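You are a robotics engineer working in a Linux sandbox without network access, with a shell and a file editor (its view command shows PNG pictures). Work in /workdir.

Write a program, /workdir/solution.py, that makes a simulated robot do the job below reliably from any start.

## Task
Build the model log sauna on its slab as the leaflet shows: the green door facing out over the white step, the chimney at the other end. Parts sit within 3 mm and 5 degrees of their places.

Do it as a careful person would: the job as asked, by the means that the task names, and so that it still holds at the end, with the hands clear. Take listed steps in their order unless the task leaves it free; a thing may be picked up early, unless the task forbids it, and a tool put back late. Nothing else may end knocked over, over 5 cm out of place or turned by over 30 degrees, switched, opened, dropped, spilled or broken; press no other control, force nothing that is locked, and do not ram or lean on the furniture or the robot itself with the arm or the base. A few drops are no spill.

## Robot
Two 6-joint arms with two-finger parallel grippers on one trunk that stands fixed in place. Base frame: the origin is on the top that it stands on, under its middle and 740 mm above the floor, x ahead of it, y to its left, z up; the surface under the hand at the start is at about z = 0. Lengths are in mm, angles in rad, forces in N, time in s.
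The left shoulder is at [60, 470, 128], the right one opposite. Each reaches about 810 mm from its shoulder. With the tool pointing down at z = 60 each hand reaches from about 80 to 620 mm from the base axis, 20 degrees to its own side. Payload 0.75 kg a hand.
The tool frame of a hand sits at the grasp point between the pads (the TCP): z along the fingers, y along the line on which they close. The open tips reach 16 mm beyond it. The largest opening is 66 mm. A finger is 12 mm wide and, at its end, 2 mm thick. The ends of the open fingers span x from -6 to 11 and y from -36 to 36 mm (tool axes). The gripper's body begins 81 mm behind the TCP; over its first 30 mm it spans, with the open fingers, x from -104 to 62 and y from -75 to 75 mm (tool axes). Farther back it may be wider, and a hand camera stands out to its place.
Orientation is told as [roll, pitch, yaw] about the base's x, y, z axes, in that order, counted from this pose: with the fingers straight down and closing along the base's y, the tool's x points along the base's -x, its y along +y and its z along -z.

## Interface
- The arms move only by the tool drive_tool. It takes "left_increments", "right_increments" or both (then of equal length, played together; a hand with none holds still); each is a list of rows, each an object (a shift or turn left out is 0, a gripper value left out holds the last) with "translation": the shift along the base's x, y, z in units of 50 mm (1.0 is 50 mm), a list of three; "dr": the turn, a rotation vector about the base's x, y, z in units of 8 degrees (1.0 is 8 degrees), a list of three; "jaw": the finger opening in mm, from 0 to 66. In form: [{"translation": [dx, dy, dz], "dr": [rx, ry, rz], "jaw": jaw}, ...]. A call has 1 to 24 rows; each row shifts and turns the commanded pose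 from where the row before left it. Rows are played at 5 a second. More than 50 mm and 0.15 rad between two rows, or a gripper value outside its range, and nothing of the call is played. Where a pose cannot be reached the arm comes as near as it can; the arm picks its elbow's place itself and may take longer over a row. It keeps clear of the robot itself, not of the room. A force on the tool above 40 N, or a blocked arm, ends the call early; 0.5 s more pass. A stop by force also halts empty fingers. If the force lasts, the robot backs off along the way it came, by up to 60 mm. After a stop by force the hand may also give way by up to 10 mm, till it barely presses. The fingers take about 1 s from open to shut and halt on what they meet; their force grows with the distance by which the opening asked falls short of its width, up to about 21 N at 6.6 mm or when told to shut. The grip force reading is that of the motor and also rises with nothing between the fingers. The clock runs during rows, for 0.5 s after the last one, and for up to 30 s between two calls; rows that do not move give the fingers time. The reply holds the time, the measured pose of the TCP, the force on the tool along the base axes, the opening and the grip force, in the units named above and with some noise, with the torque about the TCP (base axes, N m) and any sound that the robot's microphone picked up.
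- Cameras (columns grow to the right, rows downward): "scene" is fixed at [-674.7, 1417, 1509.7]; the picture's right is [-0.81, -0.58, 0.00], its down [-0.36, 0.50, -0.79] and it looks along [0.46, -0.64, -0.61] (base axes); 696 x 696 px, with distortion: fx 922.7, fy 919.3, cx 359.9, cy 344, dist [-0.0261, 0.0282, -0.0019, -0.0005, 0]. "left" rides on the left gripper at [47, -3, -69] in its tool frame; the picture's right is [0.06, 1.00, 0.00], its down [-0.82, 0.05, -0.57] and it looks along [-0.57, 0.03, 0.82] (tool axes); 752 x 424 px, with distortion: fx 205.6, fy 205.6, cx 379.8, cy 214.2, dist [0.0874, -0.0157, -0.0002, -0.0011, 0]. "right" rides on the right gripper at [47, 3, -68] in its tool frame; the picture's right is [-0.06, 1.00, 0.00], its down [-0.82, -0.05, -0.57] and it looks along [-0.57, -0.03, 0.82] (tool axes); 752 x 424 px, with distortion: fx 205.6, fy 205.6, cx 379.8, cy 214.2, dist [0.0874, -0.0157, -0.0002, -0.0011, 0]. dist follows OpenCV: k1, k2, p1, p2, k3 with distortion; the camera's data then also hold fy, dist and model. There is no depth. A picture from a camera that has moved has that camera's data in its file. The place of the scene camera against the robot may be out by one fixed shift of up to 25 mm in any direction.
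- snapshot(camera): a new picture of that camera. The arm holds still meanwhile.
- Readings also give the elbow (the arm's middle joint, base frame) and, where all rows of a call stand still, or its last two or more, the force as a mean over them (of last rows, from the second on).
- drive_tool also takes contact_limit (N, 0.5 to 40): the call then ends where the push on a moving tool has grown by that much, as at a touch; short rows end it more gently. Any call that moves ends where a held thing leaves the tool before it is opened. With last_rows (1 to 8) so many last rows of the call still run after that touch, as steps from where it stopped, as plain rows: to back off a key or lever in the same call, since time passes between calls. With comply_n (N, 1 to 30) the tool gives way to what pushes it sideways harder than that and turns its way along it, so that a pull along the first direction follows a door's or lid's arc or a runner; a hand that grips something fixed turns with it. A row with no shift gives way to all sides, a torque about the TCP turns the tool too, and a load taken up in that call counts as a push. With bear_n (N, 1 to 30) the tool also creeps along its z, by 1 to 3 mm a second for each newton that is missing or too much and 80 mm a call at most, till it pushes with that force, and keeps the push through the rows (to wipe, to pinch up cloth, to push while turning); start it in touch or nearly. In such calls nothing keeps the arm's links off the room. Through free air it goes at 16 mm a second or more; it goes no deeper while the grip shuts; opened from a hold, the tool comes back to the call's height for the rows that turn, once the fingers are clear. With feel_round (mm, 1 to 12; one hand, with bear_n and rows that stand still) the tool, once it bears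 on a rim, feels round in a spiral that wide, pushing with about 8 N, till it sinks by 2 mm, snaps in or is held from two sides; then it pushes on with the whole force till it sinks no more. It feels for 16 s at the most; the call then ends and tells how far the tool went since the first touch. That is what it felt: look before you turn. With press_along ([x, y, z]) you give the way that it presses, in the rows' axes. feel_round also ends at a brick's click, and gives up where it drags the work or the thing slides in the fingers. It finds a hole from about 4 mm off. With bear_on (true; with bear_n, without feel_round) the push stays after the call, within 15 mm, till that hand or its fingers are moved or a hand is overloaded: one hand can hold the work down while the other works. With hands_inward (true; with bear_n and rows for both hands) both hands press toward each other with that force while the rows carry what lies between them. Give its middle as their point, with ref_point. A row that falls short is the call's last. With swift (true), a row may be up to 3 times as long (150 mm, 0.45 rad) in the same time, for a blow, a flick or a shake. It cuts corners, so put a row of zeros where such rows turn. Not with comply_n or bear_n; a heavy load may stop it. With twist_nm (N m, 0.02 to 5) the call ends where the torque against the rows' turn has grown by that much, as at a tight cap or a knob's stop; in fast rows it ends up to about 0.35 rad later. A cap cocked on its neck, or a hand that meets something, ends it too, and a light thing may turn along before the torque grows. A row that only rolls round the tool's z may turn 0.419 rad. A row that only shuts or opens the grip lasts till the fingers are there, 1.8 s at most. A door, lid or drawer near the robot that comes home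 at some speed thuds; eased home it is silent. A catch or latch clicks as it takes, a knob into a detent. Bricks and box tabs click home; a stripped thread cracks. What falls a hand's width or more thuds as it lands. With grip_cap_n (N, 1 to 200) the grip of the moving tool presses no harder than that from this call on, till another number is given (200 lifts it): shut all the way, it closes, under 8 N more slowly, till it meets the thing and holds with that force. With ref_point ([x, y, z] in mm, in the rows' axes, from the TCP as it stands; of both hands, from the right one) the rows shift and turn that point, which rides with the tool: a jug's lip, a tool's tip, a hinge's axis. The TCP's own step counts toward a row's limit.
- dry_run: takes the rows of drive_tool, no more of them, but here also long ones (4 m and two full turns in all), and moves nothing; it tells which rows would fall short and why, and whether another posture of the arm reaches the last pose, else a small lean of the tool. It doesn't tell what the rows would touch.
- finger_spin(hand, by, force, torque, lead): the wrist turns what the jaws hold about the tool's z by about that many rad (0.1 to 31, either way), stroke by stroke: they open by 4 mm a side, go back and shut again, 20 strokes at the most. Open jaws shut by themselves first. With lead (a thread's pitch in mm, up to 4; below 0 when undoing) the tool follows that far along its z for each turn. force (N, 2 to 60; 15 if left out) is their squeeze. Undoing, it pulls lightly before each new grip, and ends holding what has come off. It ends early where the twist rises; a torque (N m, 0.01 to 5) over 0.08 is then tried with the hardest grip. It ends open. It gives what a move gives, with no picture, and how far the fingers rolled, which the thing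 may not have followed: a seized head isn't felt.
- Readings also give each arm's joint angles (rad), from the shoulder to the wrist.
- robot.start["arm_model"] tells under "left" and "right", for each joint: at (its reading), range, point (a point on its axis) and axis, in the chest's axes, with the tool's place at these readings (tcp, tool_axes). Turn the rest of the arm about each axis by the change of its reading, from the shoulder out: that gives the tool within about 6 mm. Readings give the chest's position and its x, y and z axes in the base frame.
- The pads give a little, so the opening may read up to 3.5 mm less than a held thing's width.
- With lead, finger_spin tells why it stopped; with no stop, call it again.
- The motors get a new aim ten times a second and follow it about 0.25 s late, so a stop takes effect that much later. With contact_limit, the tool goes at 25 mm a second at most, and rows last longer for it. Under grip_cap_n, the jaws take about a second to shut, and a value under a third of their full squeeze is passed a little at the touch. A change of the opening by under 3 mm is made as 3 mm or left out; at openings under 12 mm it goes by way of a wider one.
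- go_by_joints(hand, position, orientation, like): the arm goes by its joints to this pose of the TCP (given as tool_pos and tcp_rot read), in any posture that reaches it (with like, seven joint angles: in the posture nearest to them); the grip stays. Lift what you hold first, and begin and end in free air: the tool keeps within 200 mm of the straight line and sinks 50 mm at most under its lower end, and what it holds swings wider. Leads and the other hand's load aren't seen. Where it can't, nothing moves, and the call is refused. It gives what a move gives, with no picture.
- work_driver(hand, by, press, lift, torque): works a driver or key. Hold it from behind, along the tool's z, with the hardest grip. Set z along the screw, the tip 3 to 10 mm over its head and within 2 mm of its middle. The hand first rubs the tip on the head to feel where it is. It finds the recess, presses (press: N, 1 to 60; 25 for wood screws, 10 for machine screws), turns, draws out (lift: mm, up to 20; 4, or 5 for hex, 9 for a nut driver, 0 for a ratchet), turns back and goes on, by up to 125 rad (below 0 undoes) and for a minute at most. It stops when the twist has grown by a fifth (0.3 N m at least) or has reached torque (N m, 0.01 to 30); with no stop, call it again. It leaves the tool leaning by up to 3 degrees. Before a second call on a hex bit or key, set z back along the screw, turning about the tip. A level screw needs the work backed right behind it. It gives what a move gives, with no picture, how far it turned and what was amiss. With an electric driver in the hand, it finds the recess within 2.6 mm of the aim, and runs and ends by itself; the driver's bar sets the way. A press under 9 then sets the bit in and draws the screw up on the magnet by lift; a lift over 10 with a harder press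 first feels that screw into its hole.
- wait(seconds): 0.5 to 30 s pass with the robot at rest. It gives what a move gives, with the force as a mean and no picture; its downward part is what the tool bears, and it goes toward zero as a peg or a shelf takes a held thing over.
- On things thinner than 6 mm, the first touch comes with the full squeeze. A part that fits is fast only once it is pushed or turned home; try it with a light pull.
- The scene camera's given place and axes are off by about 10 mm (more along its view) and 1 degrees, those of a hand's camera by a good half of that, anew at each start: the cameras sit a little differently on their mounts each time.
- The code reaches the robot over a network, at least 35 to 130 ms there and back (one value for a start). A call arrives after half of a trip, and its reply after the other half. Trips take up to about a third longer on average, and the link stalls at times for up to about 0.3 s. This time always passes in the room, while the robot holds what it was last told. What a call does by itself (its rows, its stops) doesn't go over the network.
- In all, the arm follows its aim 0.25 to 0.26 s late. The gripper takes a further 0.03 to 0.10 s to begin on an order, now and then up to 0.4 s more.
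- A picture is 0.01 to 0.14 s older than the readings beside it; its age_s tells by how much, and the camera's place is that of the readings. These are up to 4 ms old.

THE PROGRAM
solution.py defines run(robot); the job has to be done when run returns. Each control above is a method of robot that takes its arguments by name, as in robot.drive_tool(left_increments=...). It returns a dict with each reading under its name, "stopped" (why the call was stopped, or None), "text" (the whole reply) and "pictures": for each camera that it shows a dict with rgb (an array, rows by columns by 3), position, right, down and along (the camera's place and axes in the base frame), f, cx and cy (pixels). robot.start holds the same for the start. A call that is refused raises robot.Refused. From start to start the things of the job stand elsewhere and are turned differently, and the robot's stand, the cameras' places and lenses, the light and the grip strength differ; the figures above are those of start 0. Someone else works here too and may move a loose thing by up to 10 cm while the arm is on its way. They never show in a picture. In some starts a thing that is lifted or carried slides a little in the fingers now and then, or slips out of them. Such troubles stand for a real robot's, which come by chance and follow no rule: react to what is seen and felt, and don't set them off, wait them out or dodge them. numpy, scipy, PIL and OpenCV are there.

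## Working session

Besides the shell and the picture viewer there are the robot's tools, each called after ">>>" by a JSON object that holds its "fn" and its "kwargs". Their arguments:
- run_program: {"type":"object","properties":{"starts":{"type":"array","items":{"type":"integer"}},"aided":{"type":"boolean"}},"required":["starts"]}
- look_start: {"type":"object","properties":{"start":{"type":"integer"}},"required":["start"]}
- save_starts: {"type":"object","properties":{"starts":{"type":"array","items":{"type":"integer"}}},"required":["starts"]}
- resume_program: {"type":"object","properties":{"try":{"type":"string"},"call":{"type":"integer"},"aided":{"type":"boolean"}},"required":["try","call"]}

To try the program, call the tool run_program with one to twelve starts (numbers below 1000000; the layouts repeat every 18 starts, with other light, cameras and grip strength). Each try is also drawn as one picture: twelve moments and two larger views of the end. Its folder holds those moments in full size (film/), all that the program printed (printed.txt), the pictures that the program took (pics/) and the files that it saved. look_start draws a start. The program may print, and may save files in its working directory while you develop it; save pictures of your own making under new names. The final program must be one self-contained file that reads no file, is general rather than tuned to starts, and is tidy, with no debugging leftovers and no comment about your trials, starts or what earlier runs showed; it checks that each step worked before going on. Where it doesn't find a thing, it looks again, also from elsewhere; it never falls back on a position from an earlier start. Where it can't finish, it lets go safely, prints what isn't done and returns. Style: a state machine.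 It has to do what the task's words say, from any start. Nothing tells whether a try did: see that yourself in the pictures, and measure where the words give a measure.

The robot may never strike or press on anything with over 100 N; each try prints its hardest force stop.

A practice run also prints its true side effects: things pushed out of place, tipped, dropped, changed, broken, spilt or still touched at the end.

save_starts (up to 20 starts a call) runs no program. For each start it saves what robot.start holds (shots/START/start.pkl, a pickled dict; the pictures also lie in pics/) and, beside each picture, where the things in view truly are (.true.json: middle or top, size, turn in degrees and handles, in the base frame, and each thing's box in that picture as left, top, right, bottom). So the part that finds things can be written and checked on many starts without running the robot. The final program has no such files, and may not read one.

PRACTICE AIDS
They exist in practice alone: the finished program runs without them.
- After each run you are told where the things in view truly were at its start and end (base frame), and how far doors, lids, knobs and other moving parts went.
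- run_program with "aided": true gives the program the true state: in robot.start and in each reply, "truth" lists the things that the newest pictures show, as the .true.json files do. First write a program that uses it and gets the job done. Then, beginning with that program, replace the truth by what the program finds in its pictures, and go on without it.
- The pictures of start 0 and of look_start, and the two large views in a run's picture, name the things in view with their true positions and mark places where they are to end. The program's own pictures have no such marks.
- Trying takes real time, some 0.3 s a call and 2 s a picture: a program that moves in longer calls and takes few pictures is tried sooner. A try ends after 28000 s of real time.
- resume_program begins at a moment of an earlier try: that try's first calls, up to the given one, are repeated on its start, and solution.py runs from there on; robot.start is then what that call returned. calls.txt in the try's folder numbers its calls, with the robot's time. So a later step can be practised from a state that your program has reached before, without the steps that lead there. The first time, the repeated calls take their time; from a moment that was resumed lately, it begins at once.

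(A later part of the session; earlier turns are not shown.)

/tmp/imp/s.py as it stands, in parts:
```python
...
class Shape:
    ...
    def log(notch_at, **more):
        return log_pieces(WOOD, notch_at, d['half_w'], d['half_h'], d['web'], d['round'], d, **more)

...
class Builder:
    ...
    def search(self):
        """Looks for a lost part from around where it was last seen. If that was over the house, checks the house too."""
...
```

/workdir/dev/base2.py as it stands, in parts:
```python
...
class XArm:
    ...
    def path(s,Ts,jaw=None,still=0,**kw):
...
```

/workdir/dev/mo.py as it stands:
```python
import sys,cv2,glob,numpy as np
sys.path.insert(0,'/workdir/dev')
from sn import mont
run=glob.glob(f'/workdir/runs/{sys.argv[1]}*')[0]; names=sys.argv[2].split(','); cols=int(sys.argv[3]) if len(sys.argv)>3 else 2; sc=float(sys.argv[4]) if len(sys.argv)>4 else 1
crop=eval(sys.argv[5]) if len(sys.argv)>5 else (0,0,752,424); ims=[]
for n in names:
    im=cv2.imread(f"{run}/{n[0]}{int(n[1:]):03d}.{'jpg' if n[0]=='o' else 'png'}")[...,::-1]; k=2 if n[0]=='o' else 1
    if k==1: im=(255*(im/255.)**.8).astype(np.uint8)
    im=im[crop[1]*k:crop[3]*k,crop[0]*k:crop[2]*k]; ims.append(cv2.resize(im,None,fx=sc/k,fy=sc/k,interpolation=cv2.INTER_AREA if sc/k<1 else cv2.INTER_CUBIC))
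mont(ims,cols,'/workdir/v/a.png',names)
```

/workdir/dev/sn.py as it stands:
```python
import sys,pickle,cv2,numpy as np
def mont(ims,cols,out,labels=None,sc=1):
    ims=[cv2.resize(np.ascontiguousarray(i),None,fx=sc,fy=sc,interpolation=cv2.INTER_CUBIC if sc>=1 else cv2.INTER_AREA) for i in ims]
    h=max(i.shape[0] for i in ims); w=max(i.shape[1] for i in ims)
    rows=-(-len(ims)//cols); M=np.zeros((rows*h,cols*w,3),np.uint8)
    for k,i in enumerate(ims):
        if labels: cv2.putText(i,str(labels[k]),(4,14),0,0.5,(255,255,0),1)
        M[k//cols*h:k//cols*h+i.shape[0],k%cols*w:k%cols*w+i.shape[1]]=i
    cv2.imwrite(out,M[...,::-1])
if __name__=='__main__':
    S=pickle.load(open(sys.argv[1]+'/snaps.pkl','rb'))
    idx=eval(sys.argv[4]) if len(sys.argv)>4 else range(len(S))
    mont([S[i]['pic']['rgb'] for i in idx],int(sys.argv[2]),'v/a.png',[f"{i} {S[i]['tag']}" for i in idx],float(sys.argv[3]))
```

```bash
cd /workdir && awk -F'[][ ]+' '$2>=126 && $2<=190' runs/022_start104/log.txt | grep -v "^\[.*\]     " | grep -v "settle\|lower" | cut -c1-190 
```

```text
[ 126  268.9]   go right [344.6 -58.7 204.5] [ 2.8 -1.2  7.8  0.6  1.3 -0.2]
[ 128  269.9]   fit v29 sl:0.93/174 lo4:0.90/70 lo0:0.97/126 view [ 0.  -0.3 -0.1  0.   0.  -0.1]
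[ 128  269.9]   fit v30 sl:0.74/198 lo4:0.84/51 view [-0. -0.  0.  0. -0. -0.]
[ 128  269.9]   fit v31 sl:0.88/198 lo4:0.74/44 view [-0.   0.  -0.1 -0.  -0.   0. ]
[ 128  269.9]   fit v32 sl:0.95/175 lo4:0.91/58 view [-0.1 -0.  -0.1 -0.  -0.   0. ]
[ 128  269.9]   fit v29 sl:0.93/173 lo4:0.91/70 view [ 0.  -0.2 -0.1  0.   0.  -0.1]
[ 128  269.9]   fit v30 sl:0.75/199 lo4:0.87/50 view [-0. -0.  0.  0. -0. -0.]
[ 128  269.9]   fit v31 sl:0.89/198 lo4:0.77/43 view [-0.   0.  -0.1 -0.  -0.   0. ]
[ 128  269.9]   fit v32 sl:0.95/175 lo4:0.93/59 view [-0.1 -0.  -0.1 -0.  -0.   0. ]
[ 128  269.9]   fit v29 sl:0.82/154 lo4:0.93/72 lo1:0.16/77 view [ 0.  -0.2 -0.1  0.   0.  -0. ]
[ 128  269.9]   fit v30 sl:0.66/178 lo4:0.83/52 lo1:0.14/75 view [-0.1  0.   0.1 -0.  -0.  -0. ]
[ 128  269.9]   fit v31 sl:0.77/179 lo4:0.77/44 lo1:0.21/74 view [-0.  0. -0. -0. -0.  0.]
[ 128  269.9]   fit v32 sl:0.79/164 lo4:0.91/59 lo1:0.23/81 view [-0.1 -0.  -0.1 -0.  -0.   0. ]
[ 128  269.9]   fit v29 sl:0.80/154 lo4:0.93/72 lo1:0.18/79 view [ 0.  -0.2 -0.1  0.   0.  -0. ]
[ 128  269.9]   fit v30 sl:0.69/181 lo4:0.86/50 lo1:0.23/81 view [-0. -0.  0.  0. -0. -0.]
[ 128  269.9]   fit v31 sl:0.79/177 lo4:0.77/45 lo1:0.27/79 view [-0. -0. -0. -0. -0.  0.]
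[ 128  269.9]   fit v32 sl:0.78/159 lo4:0.91/59 lo1:0.20/83 view [-0.1 -0.  -0.1 -0.  -0.   0. ]
[ 128  269.9]   fit v29 sl:0.99/144 lo4:0.91/70 lo1:0.80/91 view [ 0.  -0.2 -0.1  0.   0.  -0.1]
[ 128  269.9]   fit v30 sl:0.86/171 lo4:0.85/50 lo1:0.93/68 view [-0. -0.  0.  0. -0. -0.]
[ 128  269.9]   fit v31 sl:0.96/167 lo4:0.83/44 lo1:0.83/70 view [-0. -0. -0. -0. -0.  0.]
[ 128  269.9]   fit v32 sl:0.97/164 lo4:0.90/56 lo1:0.92/96 view [-0.1 -0.  -0.  -0.  -0.   0. ]
[ 128  269.9]   fit v29 sl:0.99/147 lo4:0.91/70 lo1:0.90/93 view [ 0.  -0.2 -0.1  0.   0.  -0.1]
[ 128  269.9]   fit v30 sl:0.86/167 lo4:0.86/50 lo1:0.81/80 view [-0. -0.  0.  0. -0. -0.]
[ 128  269.9]   fit v31 sl:0.96/169 lo4:0.86/43 lo1:0.71/84 view [-0.1  0.  -0.  -0.  -0.   0. ]
[ 128  269.9]   fit v32 sl:0.97/170 lo4:0.90/58 lo1:0.73/91 view [ 0.  -0.2 -0.1 -0.  -0.   0. ]
[ 128  269.9]   fit v29 sl:0.99/143 lo4:0.91/70 lo1:0.77/94 view [ 0.  -0.2 -0.1  0.   0.  -0.1]
[ 128  269.9]   fit v30 sl:0.83/168 lo4:0.86/50 lo1:0.73/63 view [-0.   0.   0.1  0.  -0.  -0. ]
[ 128  269.9]   fit v31 sl:0.94/172 lo4:0.78/45 lo1:0.87/55 view [-0. -0. -0. -0. -0.  0.]
[ 128  269.9]   fit v32 sl:0.97/165 lo4:0.90/58 lo1:0.88/97 view [ 0.  -0.1 -0.1 -0.  -0.   0. ]
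[ 128  269.9]   fit v29 sl:0.99/146 lo4:0.91/70 lo1:0.96/91 view [ 0.  -0.2 -0.1  0.   0.  -0.1]
[ 128  269.9]   fit v30 sl:0.85/167 lo4:0.86/49 lo1:0.97/91 view [-0.  -0.1 -0.   0.  -0.  -0. ]
[ 128  269.9]   fit v31 sl:0.96/172 lo4:0.79/43 lo1:0.98/83 view [-0.  -0.  -0.1 -0.  -0.   0.1]
[ 128  269.9]   fit v32 sl:0.97/162 lo4:0.91/58 lo1:0.96/96 view [-0.1 -0.  -0.1 -0.  -0.   0. ]
[ 128  269.9]   LOCATE lo1 6 True (array([341. , -78.2,  32.8]), 'z axis', array([ 2. , -6.3,  7.5]))
[ 128  269.9]   fit v29 sl:0.99/146 lo4:0.92/70 view [ 0.  -0.2 -0.1  0.   0.  -0. ]
[ 128  269.9]   fit v30 sl:0.85/167 lo4:0.87/49 view [-0.1  0.   0.1  0.  -0.  -0. ]
[ 128  269.9]   fit v31 sl:0.96/172 lo4:0.82/44 view [-0.  0. -0. -0. -0.  0.]
[ 128  269.9]   fit v32 sl:0.97/164 lo4:0.91/58 view [-0.1  0.  -0.1 -0.  -0.   0. ]
[ 128  269.9] CHOOSE
[ 128  269.9] JOB lo1 right cost 0.3 lean 0 at [0.  0.  0.5] from [341.  -78.2  32.8] to goal [55.  8. 30.]
[ 128  269.9] APPROACH
[ 129  293.8]   go right [343.5 -77.3  81.4] [ 0.2 -3.  -0.2 -0.   0.8  0.2]
[ 131  294.9]   fit v33 sl:0.92/72 lo4:0.82/81 lo1:0.97/68 lo2:0.87/111 view [-0.2 -0.   0.2  0.  -0.   0. ]
[ 131  294.9] GRIP
[ 132  296.2]   glide [-3.1  1.2  2.7  0.2 -0.3  0.2]
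[ 135  298.9]   glide [-0.4 -0.1  1.6  0.2 -0.  -0.2]
[ 138  301.8]   jaws 0 23.7
[ 138  301.8] LIFT
[ 139  303.2]   glide [ 0.3  0.9 -1.2 -0.1  0.5 -0.1]
[ 141  304.2]   fit v34 sl:0.93/26 lo4:0.90/82 lo1:0.57/115 view [ 0.1 -0.1 -0.   0.  -0.   0. ]
[ 141  304.2]   fit v34 sl:0.94/25 lo4:0.90/82 lo1:0.62/109 view [ 0.1 -0.1 -0.   0.  -0.   0. ]
[ 141  304.2]   fit v34 sl:0.93/26 lo4:0.90/82 lo1:0.55/109 view [ 0.1 -0.1 -0.   0.  -0.   0. ]
[ 141  304.2]   fit v34 sl:0.95/25 lo4:0.90/82 lo1:0.64/111 view [ 0.1 -0.1 -0.   0.  -0.   0. ]
[ 141  304.2]   fit v34 sl:0.95/25 lo4:0.90/82 lo1:0.67/109 view [ 0.1 -0.1 -0.   0.  -0.   0. ]
[ 141  304.2]   load True in hand [-1.8  6.8  8.9 90.4 -0.8  0.4] to seat  w 23.7
[ 141  304.2] CARRY
[ 141  304.2] SET_ASIDE
[ 141  304.2] OFFER
[ 141  304.2] MEET cost 15.3 [260. -80. 111.] giver z [-2.8  7.1 -6.5] taker z [-2.8 -7.1 -6.5] at [87.   0.   0.5] lean -22
[ 142  331.2]   go right [266.5 -83.3 115.1] [-2.4 -0.7  0.3 -0.2  0.7 -0.9]
[ 144  332.3]   fit v35 sl:0.96/95 lo4:0.00/0 lo1:0.58/111 view [ 0.1  0.1  0.2 -0.   0.   0. ]
[ 144  332.3]   fit v35 sl:0.96/94 lo4:0.00/0 lo1:0.61/113 view [ 0.2  0.1  0.2 -0.   0.   0. ]
[ 144  332.3]   load True in hand [   7.6    6.6    8.1    0.7  126.6 -127.5] to seat  w 23.7
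[ 144  332.3] TAKE_OVER
[ 146  341.0]   go left [357.4  76.1 142.7] [-4.   5.1  6.1  2.2  1.6 -0.6]
[ 147  343.2]   glide [-1.  -1.5 -2.3 -0.   0.3 -0.3]
[ 149  344.2]   fit v36 lo1:0.43/73 view [-0.   0.   0.1  0.   0.  -0. ]
[ 149  344.2] RECOVER
[ 150  346.1] SEPARATE
[ 151  348.3]   jaws 56 55.8
[ 152  349.9]   glide [ 2.5 -0.2 -1.6 -0.3  0.5  0.3]
[ 153  352.1]   glide [-1.  -0.8  5.  -0.4 -0.5 -0.1]
[ 155  359.4]   go left [230. 470. 250.] [-1.  -0.6  3.  -1.1 -0.3 -0.4]
[ 157  360.5]   fit v37 sl:0.99/95 lo4:0.00/0 lo1:0.68/112 view [-0.1  0.1  0.2 -0.  -0.  -0. ]
[ 157  360.5]   fit v37 sl:0.99/95 lo4:0.00/0 lo1:0.68/112 view [-0.1  0.1  0.2 -0.  -0.  -0. ]
[ 157  360.5]   load True in hand [   6.8    6.6    8.     0.6  126.2 -128.3] to seat  w 23.7
[ 157  360.5] SET_ASIDE
[ 157  360.5] OFFER
[ 157  360.5] MEET cost 15.6 [200.  160.  113.1] giver z [-2.7  7.1 -6.5] taker z [-2.7 -7.1 -6.5] at [-87.    0.    0.5] lean -22
[ 159  395.2]   go right [198.8 156.1 119.5] [ 1.4 -4.4  5.9 -1.9  1.7  0.7]
[ 161  396.2]   fit v38 lo1:0.61/100 view [0. 0. 0. 0. 0. 0.]
[ 161  396.2]   fit v38 lo1:0.64/100 view [0. 0. 0. 0. 0. 0.]
[ 161  396.2]   load True in hand [-1.3  6.5  9.  91.  -0.2  0.1] to seat  w 23.7
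[ 161  396.2] TAKE_OVER
[ 162  400.1]   go left [159.1 316.7 210.3] [-0.9  3.4  3.3 -0.1 -0.3  0.9]
[ 163  402.3]   glide [-3.7 -1.2 -8.6  1.6  0.4  0.2]
[ 165  403.3]   fit v39 lo1:0.59/82 view [-0. -0.  0.  0. -0.  0.]
[ 166  404.6]   glide [ 0.3 -0.3 -0.1  0.1  0.   0.1]
[ 167  405.8]   glide [-0.8  1.3 -0.4  0.2 -0.1 -0.1]
[ 168  407.1]   jaws 0 23.9
[ 168  407.1] SEPARATE
[ 169  408.3]   jaws 42 41.7
[ 170  409.9]   glide [-0.5  2.  -1.8 -0.2  0.   0.2]
[ 171  412.0]   glide [ 0.5 -2.   2.  -0.3 -0.3 -0.2]
[ 173  419.9]   go right [ 230. -470.  250.] [ 0.4  1.   2.8  1.2 -0.5  0.5]
[ 175  421.1]   fit v40 sl:0.83/26 lo4:0.64/13 lo1:0.62/69 view [-0.   0.1 -0.1 -0.  -0.  -0. ]
[ 175  421.1]   fit v40 sl:0.86/24 lo4:0.71/12 lo1:0.64/69 view [-0.   0.  -0.1  0.  -0.  -0. ]
[ 175  421.1]   load True in hand [-0.5  0.1  0.3 -0.5  0.3 -0.4] to seat  w 23.8
[ 175  421.1] SET_ASIDE
[ 175  421.1] CARRY
[ 176  427.9]   go left [140.1  46.7  60.6] [-2.5  7.6  5.2  0.7  1.4  0.1]
[ 176  427.9] ALIGN
[ 178  428.9]   fit v41 sl:0.80/141 lo4:0.90/77 lo1:0.62/71 view [ 0.3 -0.2  0.1 -0.   0.1  0. ]
[ 178  428.9]   fit v41 sl:0.80/140 lo4:0.90/77 lo1:0.63/69 view [ 0.3 -0.2  0.1 -0.   0.1  0. ]
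[ 178  428.9]   load True in hand [-1.   0.4  1.3 -0.6  1.  -0.5] to seat [-8.7 -3.3 45.6 -1.5  0.1  0. ] w 23.8
[ 179  431.3]   glide [-1.  -0.1 -1.2 -0.   0.1 -0.1]
[ 181  432.3]   fit v42 lo4:0.97/28 lo1:0.66/68 view [ 0.2  0.   0.1  0.  -0.  -0. ]
[ 181  432.3]   fit v42 lo4:0.97/28 lo1:0.64/71 view [ 0.2  0.   0.1  0.  -0.  -0. ]
[ 181  432.3]   load True in hand [-1.6  0.9  2.  -0.7  1.7 -0.4] to seat [ 0.5 -1.2  9.4 -0.1 -1.4 -0.1] w 23.8
[ 181  432.3] SEAT
[ 183  434.8] RELEASE
[ 184  436.8]   jaws 38 37.8
[ 185  438.1]   glide [ 1.2 -0.5  2.  -0.3 -0.4 -0.6]
[ 185  438.1] VERIFY
[ 187  439.2]   fit v43 sl:0.79/152 lo4:0.90/77 lo1:0.54/95 view [ 0.1 -0.2  0.1 -0.1  0.1 -0. ]
[ 187  439.2] CHOOSE
[ 187  439.2] JOB lo2 right cost 0.4 lean 0 at [0.  0.  0.5] from [ 399.8 -205.6   11.7] to goal [55.  8. 30.]
[ 187  439.2] APPROACH
[ 188  447.0]   go left [230. 470. 250.] [-3.4 -1.6 -1.  -1.2  0.5 -0.7]
[ 189  451.5]   go right [ 402.8 -205.7   60.2] [-4.8 -5.3  7.4  0.4  0.2  0. ]
```

```bash
cd /workdir && python dev/mo.py 022_start104 o34,o36,o39,o40 2 1.0
```

```text
(no output)
```

View /workdir/v/a.png

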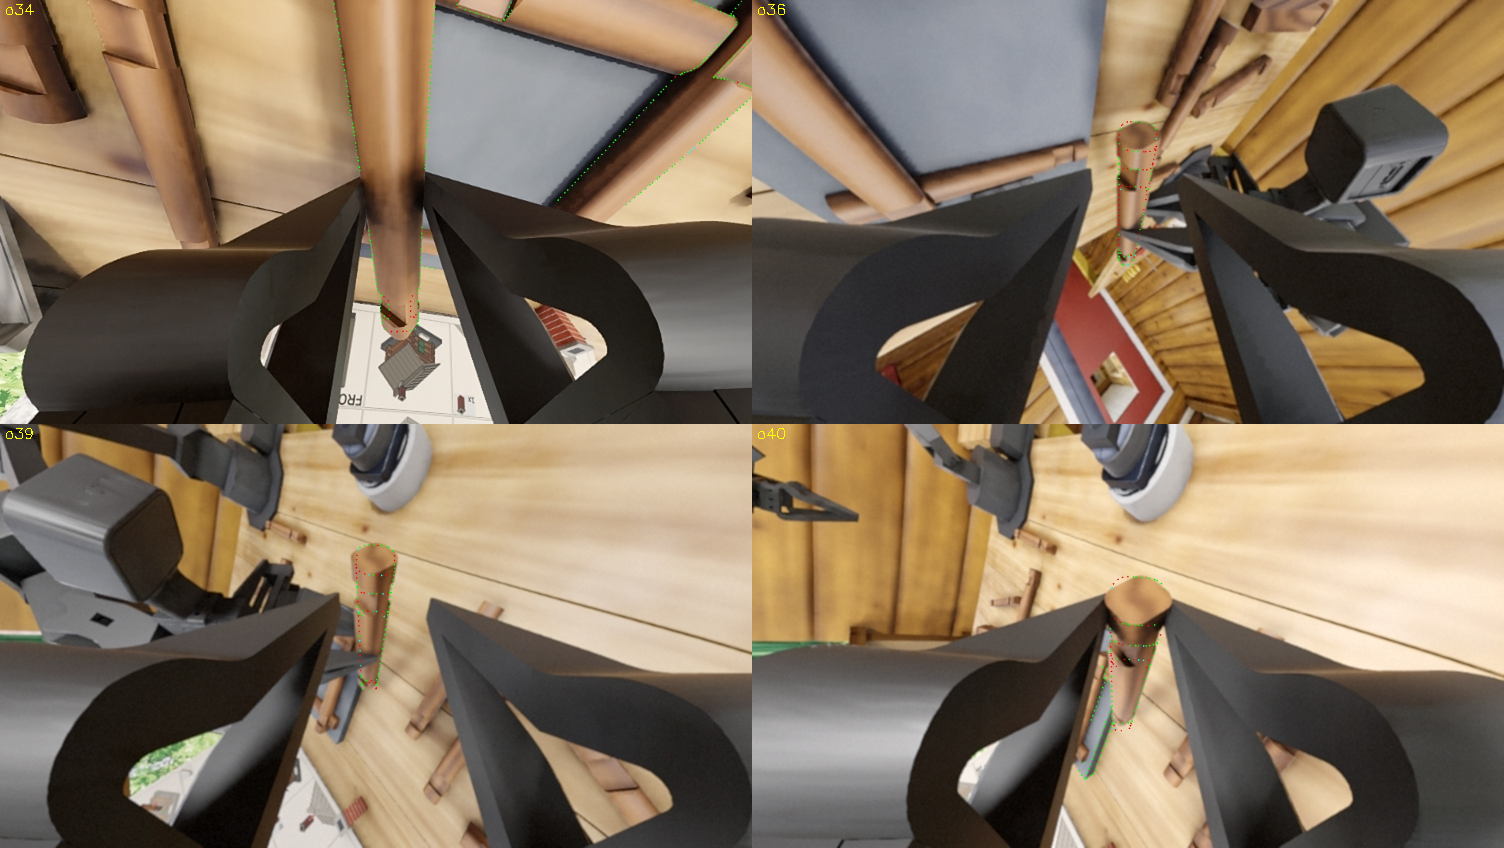

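```bash
cd /workdir && python - <<'E'
import glob,re,collections,numpy as np
D=collections.defaultdict(list)
for f in sorted(glob.glob('runs/0[12][0-9]_*/log.txt')):
    if int(f[5:8])<17: continue
    kind=None; per=collections.defaultdict(list)
    for l in open(f):
        m=re.search(r'JOB ([a-z]{2})\d+ (\w+)',l)
        if m: kind,side=m[1],m[2]
        m=re.search(r'jaws 0 ([\d.]+)',l)
        if m and kind: D[kind].append(float(m[1])); per[side].append(float(m[1])) if kind in('lo','sh') else 0
    if f[5:8]=='022': print(f[5:17],dict(per))
for k,v in D.items(): print(k,sorted(collections.Counter(v).items()))
E
awk -F'[][ ]+' '$2>=90 && $2<=175' runs/022_start110/log.txt | grep -v "^\[.*\]     " | grep -v "settle\|lower\|glide\|  go" | awk '!/  fit v2[0-9] /' | cut -c1-190 | tail -90
```

```text
022_start100 {'left': [18.9, 18.9, 18.9, 22.3, 18.9, 18.9], 'right': [18.9, 18.9, 18.9, 18.9, 18.9, 18.9]}
022_start101 {'right': [18.9, 18.9, 18.9, 18.9, 18.9, 18.9], 'left': [18.9, 18.9, 21.3, 18.9]}
022_start102 {'right': [18.9, 18.9, 19.6, 18.9, 18.9, 18.9], 'left': [18.9, 18.9, 18.9]}
022_start103 {'right': [18.9, 18.9, 18.9, 18.9, 18.9, 19.2, 18.9, 18.9], 'left': [18.9, 18.9]}
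022_start104 {'left': [18.9, 18.9, 18.9], 'right': [18.9, 23.7, 23.9, 18.9, 18.9, 18.9, 18.9]}
022_start105 {'left': [18.8, 18.8, 18.8, 18.8, 18.8], 'right': [18.8, 18.8, 18.8, 19.0, 18.8, 18.8, 22.1, 18.8]}
022_start106 {'right': [18.8, 18.8], 'left': [18.8]}
022_start107 {'left': [18.7, 18.7, 18.7, 18.7], 'right': [18.7, 18.7, 18.7, 18.7, 18.7]}
022_start108 {'left': [18.8, 18.8, 18.8], 'right': [18.8, 18.8, 18.8, 18.8, 18.8]}
022_start109 {'left': [19.0, 19.0, 19.0], 'right': [19.0, 19.0, 19.0, 19.0, 19.0]}
022_start110 {'right': [18.9, 23.9, 23.7, 23.3, 0.0, 22.3]}
022_start111 {'right': [18.9, 18.9, 22.1, 19.2, 18.9, 18.9, 18.9, 18.9], 'left': [18.9, 18.9, 18.9, 18.9]}
lo [(0.0, 1), (18.7, 12), (18.8, 29), (18.9, 65), (19.0, 32), (19.1, 1), (19.4, 1), (22.1, 1), (22.3, 2), (22.4, 1), (23.3, 1), (23.7, 2), (23.9, 2)]
do [(0.0, 1), (18.7, 1), (18.9, 3), (19.0, 2), (19.1, 1), (19.2, 2), (19.4, 1), (21.2, 4), (21.3, 20), (21.4, 15), (21.5, 7), (22.5, 1), (22.6, 1)]
sh [(18.7, 4), (18.8, 7), (18.9, 21), (19.0, 14), (19.2, 2), (19.5, 1), (19.6, 1), (20.2, 1), (21.3, 1), (22.1, 1), (22.2, 3), (22.4, 2)]
ga [(18.9, 6), (19.0, 8), (19.1, 4), (19.2, 11), (19.3, 3), (19.4, 4), (19.5, 1)]
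be [(12.7, 2), (12.8, 7), (12.9, 7), (13.0, 6), (13.1, 2), (16.2, 1), (16.4, 1), (16.6, 1), (17.3, 2)]
ro [(11.2, 4), (11.3, 4), (11.5, 3), (11.6, 1)]
ch [(18.7, 1), (18.9, 6), (19.0, 3), (19.1, 4)]
[  94  212.1]   LOCATE lo4 8 True (array([328.7, -60.6,  36.4]), 'z axis', array([-1.1,  8.5,  5.2]))
[  94  212.1] CHOOSE
[  94  212.1] JOB lo4 right cost 0.2 lean 0 at [0.  0.  0.5] from [328.7 -60.6  36.4] to goal [55.  8. 30.]
[  94  212.1] APPROACH
[  97  235.1] GRIP
[ 101  239.7]   jaws 0 23.9
[ 101  239.7] LIFT
[ 104  242.2]   load False in hand [  0.3  -7.3   8.5 -90.   -0.   -0. ] to seat  w 0.0
[ 104  242.2] RECOVER
[ 105  243.8]   FORGET lo4 [329.6 -63.5  75.2]
[ 106  244.3] STOPPED stopped in row 1 (right hand): the held thing left the tool; the commanded pose is now the measured one | t: 244.3 left_tool_pos: [229.4, 469.0, 249.8] left_tcp_rot: [-
[ 106  244.3] RECOVER
[ 108  247.4]   jaws 38 38.0
[ 109  248.6] CHOOSE
[ 109  248.6] SEARCH
[ 121  271.9]   fit v30 sl:0.86/238 ch14:0.91/63 view [-0.1  0.1 -0.1 -0.  -0.  -0. ]
[ 121  271.9]   fit v31 sl:0.94/232 ch14:1.00/33 view [ 0. -0.  0. -0.  0. -0.]
[ 121  271.9]   fit v30 sl:0.86/239 view [-0.1  0.  -0.  -0.  -0.  -0. ]
[ 121  271.9]   fit v31 sl:0.94/231 view [ 0. -0.  0. -0.  0. -0.]
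[ 121  271.9]   fit v30 sl:0.83/219 lo4:0.13/26 view [-0.1  0.  -0.  -0.  -0.  -0. ]
[ 121  271.9]   fit v31 sl:0.85/220 lo4:0.07/60 view [ 0. -0. -0. -0.  0. -0.]
[ 121  271.9]   fit v30 sl:0.83/218 lo4:0.12/38 view [-0.1  0.  -0.  -0.  -0.  -0. ]
[ 121  271.9]   fit v31 sl:0.85/217 lo4:0.07/63 view [ 0. -0. -0. -0.  0. -0.]
[ 121  271.9]   fit v30 sl:0.89/214 lo4:0.45/81 view [-0.   0.1 -0.  -0.  -0.  -0. ]
[ 121  271.9]   fit v31 sl:0.93/219 lo4:0.40/47 view [ 0.1 -0.1  0.  -0.   0.  -0. ]
[ 121  271.9]   fit v30 sl:0.89/211 lo4:0.53/84 view [-0.1  0.  -0.1 -0.  -0.  -0. ]
[ 121  271.9]   fit v31 sl:0.84/220 lo4:0.23/82 view [ 0. -0.  0. -0.  0. -0.]
[ 121  271.9]   fit v30 sl:0.96/212 lo4:0.94/81 view [-0.1  0.  -0.1 -0.  -0.  -0. ]
[ 121  271.9]   fit v31 sl:0.97/220 lo4:0.46/84 view [ 0.  -0.   0.1 -0.   0.  -0. ]
[ 121  271.9]   fit v30 sl:0.96/212 lo4:0.84/79 view [-0.1  0.  -0.1 -0.  -0.  -0. ]
[ 121  271.9]   fit v31 sl:0.96/218 lo4:0.78/60 view [-0.1  0.   0.  -0.   0.  -0.1]
[ 121  271.9]   fit v30 sl:0.96/209 lo4:0.97/83 view [-0.1  0.  -0.1 -0.  -0.  -0. ]
[ 121  271.9]   fit v31 sl:0.97/217 lo4:0.95/85 view [ 0.  -0.1  0.  -0.   0.  -0. ]
[ 121  271.9]   fit v30 sl:0.94/214 lo4:0.87/82 view [-0.  0. -0. -0. -0. -0.]
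[ 121  271.9]   fit v31 sl:0.97/217 lo4:0.92/84 view [ 0.  -0.1  0.  -0.   0.  -0. ]
[ 121  271.9]   LOCATE lo4 8 True (array([329.3, -66.7,  36.6]), 'z axis', array([ 1.1, -7.9,  6. ]))
[ 121  271.9]   fit v30 sl:0.96/210 view [-0.1  0.  -0.1 -0.  -0.  -0. ]
[ 121  271.9]   fit v31 sl:0.98/218 view [ 0. -0.  0. -0.  0. -0.]
[ 121  271.9] CHOOSE
[ 121  271.9] JOB lo4 right cost 1.5 lean 30 at [0.  0.  0.5] from [329.3 -66.7  36.6] to goal [55.  8. 30.]
[ 121  271.9] APPROACH
[ 125  301.9]   fit v32 sl:0.97/269 lo4:0.99/141 view [ 0.1 -0.   0.3 -0.   0.   0.1]
[ 125  301.9] GRIP
[ 130  307.6]   jaws 0 23.7
[ 130  307.6] LIFT
[ 133  310.0]   fit v33 sl:0.95/203 lo4:0.54/145 view [ 0.2 -0.   0.1 -0.   0.1  0. ]
[ 133  310.0]   fit v33 sl:0.95/203 lo4:0.63/146 view [ 0.2 -0.   0.1 -0.   0.1  0. ]
[ 133  310.0]   fit v33 sl:0.93/206 lo4:0.37/150 view [ 0.2 -0.   0.1 -0.   0.1  0. ]
[ 133  310.0]   fit v33 sl:0.95/203 lo4:0.64/141 view [ 0.2 -0.   0.1 -0.   0.1  0. ]
[ 133  310.0]   fit v33 sl:0.95/203 lo4:0.62/147 view [ 0.2 -0.   0.1 -0.   0.1  0. ]
[ 133  310.0]   load True in hand [ -6.5  -2.7   3.1 -78.3   0.7 -44.7] to seat  w 23.7
[ 133  310.0] CARRY
[ 133  310.0] SET_ASIDE
[ 133  310.0] OFFER
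[ 133  310.0] MEET cost 9.4 [380.   0. 110.] giver z [-2.6  7.5 -6. ] taker z [-2.6 -7.5 -6. ] at [48.   0.   0.5] lean 15
[ 137  348.2]   fit v34 sl:0.93/146 lo4:0.60/130 view [ 0.   0.2  0.  -0.1 -0.  -0. ]
[ 137  348.2]   fit v34 sl:0.93/146 lo4:0.55/129 view [ 0.   0.2  0.  -0.1 -0.  -0. ]
[ 137  348.2]   load True in hand [ -6.2  -2.7   3.2 -78.    0.2 -44.9] to seat  w 23.7
[ 137  348.2] TAKE_OVER
[ 142  360.0]   fit v35 lo4:0.40/89 view [-0.1  0.1  0.  -0.  -0.   0. ]
[ 142  360.0] RECOVER
[ 143  361.9] SEPARATE
[ 144  363.1]   jaws 56 56.1
[ 150  375.5]   fit v36 sl:0.93/139 lo4:0.56/132 view [ 0.2  0.2 -0.1 -0.1 -0.  -0. ]
[ 150  375.5]   fit v36 sl:0.93/139 lo4:0.57/130 view [ 0.2  0.2 -0.1 -0.1 -0.  -0. ]
[ 150  375.5]   load True in hand [ -5.6  -2.3   3.5 -77.8   0.2 -45.2] to seat  w 23.7
[ 150  375.5] SET_ASIDE
[ 150  375.5] OFFER
[ 150  375.5] MEET cost 9.7 [320.   0. 110.] giver z [-2.6  7.5 -6.1] taker z [-2.6 -7.5 -6.1] at [48.   0.   0.5] lean 15
[ 153  408.4]   fit v37 sl:0.93/260 lo4:0.57/135 view [-0.2  0.3 -0.3  0.   0.1  0.1]
[ 153  408.4]   fit v37 sl:0.93/259 lo4:0.51/139 view [-0.2  0.3 -0.3  0.   0.1  0.1]
[ 153  408.4]   load True in hand [ -6.   -2.4   3.2 -78.    0.1 -45.1] to seat  w 23.7
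[ 153  408.4] TAKE_OVER
[ 158  420.3]   fit v38 lo4:0.69/48 view [-0. -0. -0.  0. -0. -0.]
[ 161  424.2]   jaws 0 23.3
[ 161  424.2] SEPARATE
[ 162  425.4]   jaws 42 41.8
[ 167  434.5]   fit v39 sl:0.84/61 lo4:0.61/110 view [-0.1 -0.3 -0.2  0.1  0.  -0. ]
[ 167  434.5]   fit v39 sl:0.98/52 lo4:0.67/103 view [-0.1 -0.4 -0.2  0.1  0.  -0. ]
[ 167  434.5]   load True in hand [-5.   0.7  7.2 -0.6 -6.3  1.4] to seat  w 23.1
[ 167  434.5] SET_ASIDE
[ 167  434.5] OFFER
[ 167  434.5] MEET cost 10.5 [320.   0. 110.] giver z [-3.5 -4.5 -8.2] taker z [-3.5  4.5 -8.2] at [-48.    0.    0.5] lean -45
[ 170  460.9]   fit v40 sl:0.99/123 lo4:0.62/103 view [-0.3  0.3 -0.1  0.1 -0.   0. ]
[ 170  460.9]   fit v40 sl:0.99/123 lo4:0.60/99 view [-0.3  0.3 -0.1  0.1 -0.   0. ]
[ 170  460.9]   load True in hand [-5.9  0.5  8.  -0.7 -4.3  1.4] to seat  w 23.1
[ 170  460.9] TAKE_OVER
[ 174  470.0]   fit v41 lo4:0.33/78 view [-0.  0. -0. -0. -0. -0.]
[ 174  470.0] RECOVER
[ 175  471.9] SEPARATE
```

```bash
cd /workdir && for r in 101:475:500 103:527:560 105:589:607 107:523:541 109:361:380; do IFS=: read n a b <<< "$r"; echo "== $n"; awk -F'[][ ]+' -v a=$a -v b=$b '$2>=a && $2<=b' runs/022_start$n/log.txt | grep -v "^\[.*\]     " | grep "ACCID\|FORGET\|LOCATE\|SEARCH\|NOTE\|JOB\|  go" | cut -c1-170;  awk -F'[][ ]+' -v a=$a -v b=$b '$2>=a && $2<=b' runs/022_start$n/log.txt | grep -o "fit v[0-9]*" | sort -u | tr '\n' ' '; echo; done
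```

```text
== 101
[ 475  855.0] ACCIDENT be12 side
[ 476  862.2]   go left [494.2 360.   98.4] [-1.6 -3.3  6.3  1.6  1.5 -1.6]
[ 478  865.0]   FORGET be12 [498.5 352.4  69. ]
[ 481  869.4] SEARCH
[ 483  880.9]   go left [491.6 431.3 172.3] [-4.8  2.3  6.  -1.   2.8 -0.2]
[ 486  887.1]   go left [422.  372.9 172.3] [ 1.   0.7  6.6 -0.5  0.7 -1. ]
[ 489  893.3]   go left [453.1 287.5 172.3] [-2.7  3.2  7.9  0.7  0.4 -0.9]
[ 492  899.4]   go left [509.6 349.4 190.4] [-2.8 -1.8  8.5 -0.7  0.9 -0.4]
[ 494  900.5]   LOCATE be12 6 False 
[ 495  915.6]   go left [280.  70. 230.] [ 1.6 -1.5  0.2  1.4 -0.4 -0.7]
[ 498  921.8]   go left [310. 120. 140.] [-3.  -1.8  2.7  0.2  1.2 -0.5]
fit v101 fit v102 fit v103 fit v104 fit v105 
== 103
[ 527  971.0] ACCIDENT ga10 (10, 10, 0.2)
[ 528  976.9]   go left [426.  -62.8 144.4] [ 1.2  2.3 15.5  2.3  0.2  0.8]
[ 529  978.3]   FORGET ga10 [432.7 -81.7 119.7]
[ 531  981.1] SEARCH
[ 533  990.8] NOTE left hand out of reach, approached as far as the arm can: row 13 (row 13: the arm is stretched; short by 3.0 mm and 0.052 rad)
[ 533  990.8]   go left [403.   75.5 254.8] [ 0.6 -6.5  0.9  2.3  3.9  6.2]
[ 536  996.8]   go left [384.3 -14.4 254.8] [ 2.2  1.6 -5.7  2.7 -0.5 -0.5]
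[ 539 1002.4]   go left [296.1   5.3 254.8] [ 0.9  3.4  1.   3.6  1.  -0.6]
[ 542 1008.5]   go left [317.6  85.6 274.5] [-1.3 -1.2 -4.6  2.3 -0.1 -1.2]
[ 544 1009.6]   LOCATE ga10 4 True (array([494.9, -31.4,   0. ]), 'z axis', array([-0.,  0., 10.]))
[ 544 1009.6] JOB ga10 left cost 3.4 lean -38 at [-30.   0.  33.] from [494.9 -31.3   0. ] to goal [ 0.  78.  78.3]
[ 545 1037.5]   go left [489.    0.6  81.2] [-4.5  4.5  9.1  0.8 -1.4 -0. ]
[ 547 1038.6]   FORGET ga10 [494.9 -31.4   0. ]
[ 547 1038.6] SEARCH
[ 548 1043.6]   go left [478.2  92.9 177.5] [-4.3  3.3  2.1 -0.4 -0.2 -0.6]
[ 551 1049.6]   go left [438.4  30.5 177.5] [ 0.8  4.3 -8.8  2.8 -0.4 -0.7]
[ 554 1055.3]   go left [372.6   3.7 177.5] [-0.7  3.2  4.4  3.4  1.2 -0.7]
[ 557 1061.7]   go left [392.7  84.  197.2] [-2.3  1.1 -5.6  2.2  0.  -1.2]
[ 559 1062.8]   LOCATE ga10 4 True (array([502.7, -29.1,   7.8]), 'z axis', array([-8.2, -1.8,  5.4]))
[ 560 1094.6]   go left [280.  70. 230.] [ 2.   3.5 -3.4  3.2  1.6 -1.1]
fit v107 fit v108 fit v109 fit v110 fit v111 fit v112 fit v113 fit v114 fit v115 fit v116 
== 105
[ 589 1139.3] ACCIDENT be12 (12, 0, 0.15)
[ 590 1144.6]   go left [312.2   8.9 163.5] [ 3.5 -3.9 12.4  1.6 -0.5 -0.5]
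[ 591 1146.0]   FORGET be12 [316.    2.3 166.2]
[ 593 1148.7] SEARCH
[ 595 1157.7] NOTE left hand out of reach, approached as far as the arm can: row 10 (row 10: the arm is stretched; short by 4.0 mm and 0.105 rad)
[ 595 1157.7]   go left [373.3  57.9 259.1] [-10.9 -16.5  -3.8  12.9  10.3  36.6]
[ 598 1163.2]   go left [283.4  75.2 259.1] [ 3.9  0.  -5.3  0.9 -0.5  0. ]
[ 601 1168.8]   go left [236.4  -3.4 259.1] [ 3.7  4.1 -1.   2.5 -0.2 -0.3]
[ 604 1174.4]   go left [284.8  70.5 276.2] [ 0.9 -3.  -7.2  0.9 -0.5 -0.7]
[ 606 1175.5]   LOCATE be12 6 False 
[ 607 1210.1]   go left [280.  70. 230.] [ 5.4  1.8 -7.2  3.2  0.6 -0.3]
fit v124 fit v125 fit v126 fit v127 fit v128 
== 107
[ 523  976.0] ACCIDENT ch14 (15, 0, 0)
[ 524  981.3]   go left [192.4  32.6 204.1] [ 0.5 -3.   1.   1.1 -0.2  0.4]
[ 525  982.7]   FORGET ch14 [189.2  30.5 176.1]
[ 527  985.5] SEARCH
[ 528  992.0] NOTE heard: thud
[ 529  993.2]   go left [257.   80.2 328.4] [ 1.6 -5.7 -2.1  2.3  2.  -0.4]
[ 532  998.9]   go left [165.3 111.1 328.4] [ 2.4 -3.8  4.2  0.2  0.8 -0.6]
[ 535 1004.6]   go left [ 98.7  95.7 397.5] [ 3.  -2.1  4.6  0.7 -0.4 -0.9]
[ 538 1010.2]   go left [162.5 120.8 347.7] [ 0.3 -2.4  8.1 -0.5  0.6 -0.1]
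[ 540 1011.3]   LOCATE ch14 3 False 
[ 541 1032.1]   go left [280.  70. 230.] [-1.5 -2.6  8.9  0.5 -0.7 -1. ]
fit v110 fit v111 fit v112 fit v113 fit v114 
== 109
[ 361  613.5] ACCIDENT ga11 0.8
[ 363  619.0]   FORGET ga11 [286.5  49.6 113.3]
[ 365  621.8] SEARCH
[ 367  631.8]   go left [350.7 113.9 267.4] [ 1.7 -3.6 -1.9  1.8  2.8 -0.1]
[ 370  637.9]   go left [246.8 131.2 267.4] [ 2.8 -1.7  1.   0.4  1.1 -0.2]
[ 373  643.8]   go left [195.   39.4 267.4] [ 1.2  1.2  4.7  0.6 -0.4 -0.4]
[ 376  649.9]   go left [274.9  78.1 289.5] [ 0.  -2.6  4.8 -0.1  0.8  0.4]
[ 378  650.9]   LOCATE ga11 5 False 
[ 379  682.2]   go left [280.  70. 230.] [ 3.3 -2.7 -1.7  1.7  0.1 -0. ]
fit v79 fit v80 fit v81 fit v82 fit v83 
```

```bash
cd /workdir && python - <<'E'
import sys,cv2,numpy as np
sys.path.insert(0,'dev')
from sn import mont
ims=[];names=[]
for r,ks in ((101,(102,103,105)),(103,(113,114,116)),(105,(125,126,128)),(107,(111,112,114)),(109,(80,81,83))):
    for k in ks:
        im=cv2.imread(f'runs/022_start{r}/v{k:03d}.png')[...,::-1]; ims.append((255*(im[:300,100:652]/255.)**.8).astype(np.uint8)); names.append(f'{r} v{k}')
mont(ims,3,'v/a.png',names)
E
```

```text
(no output)
```

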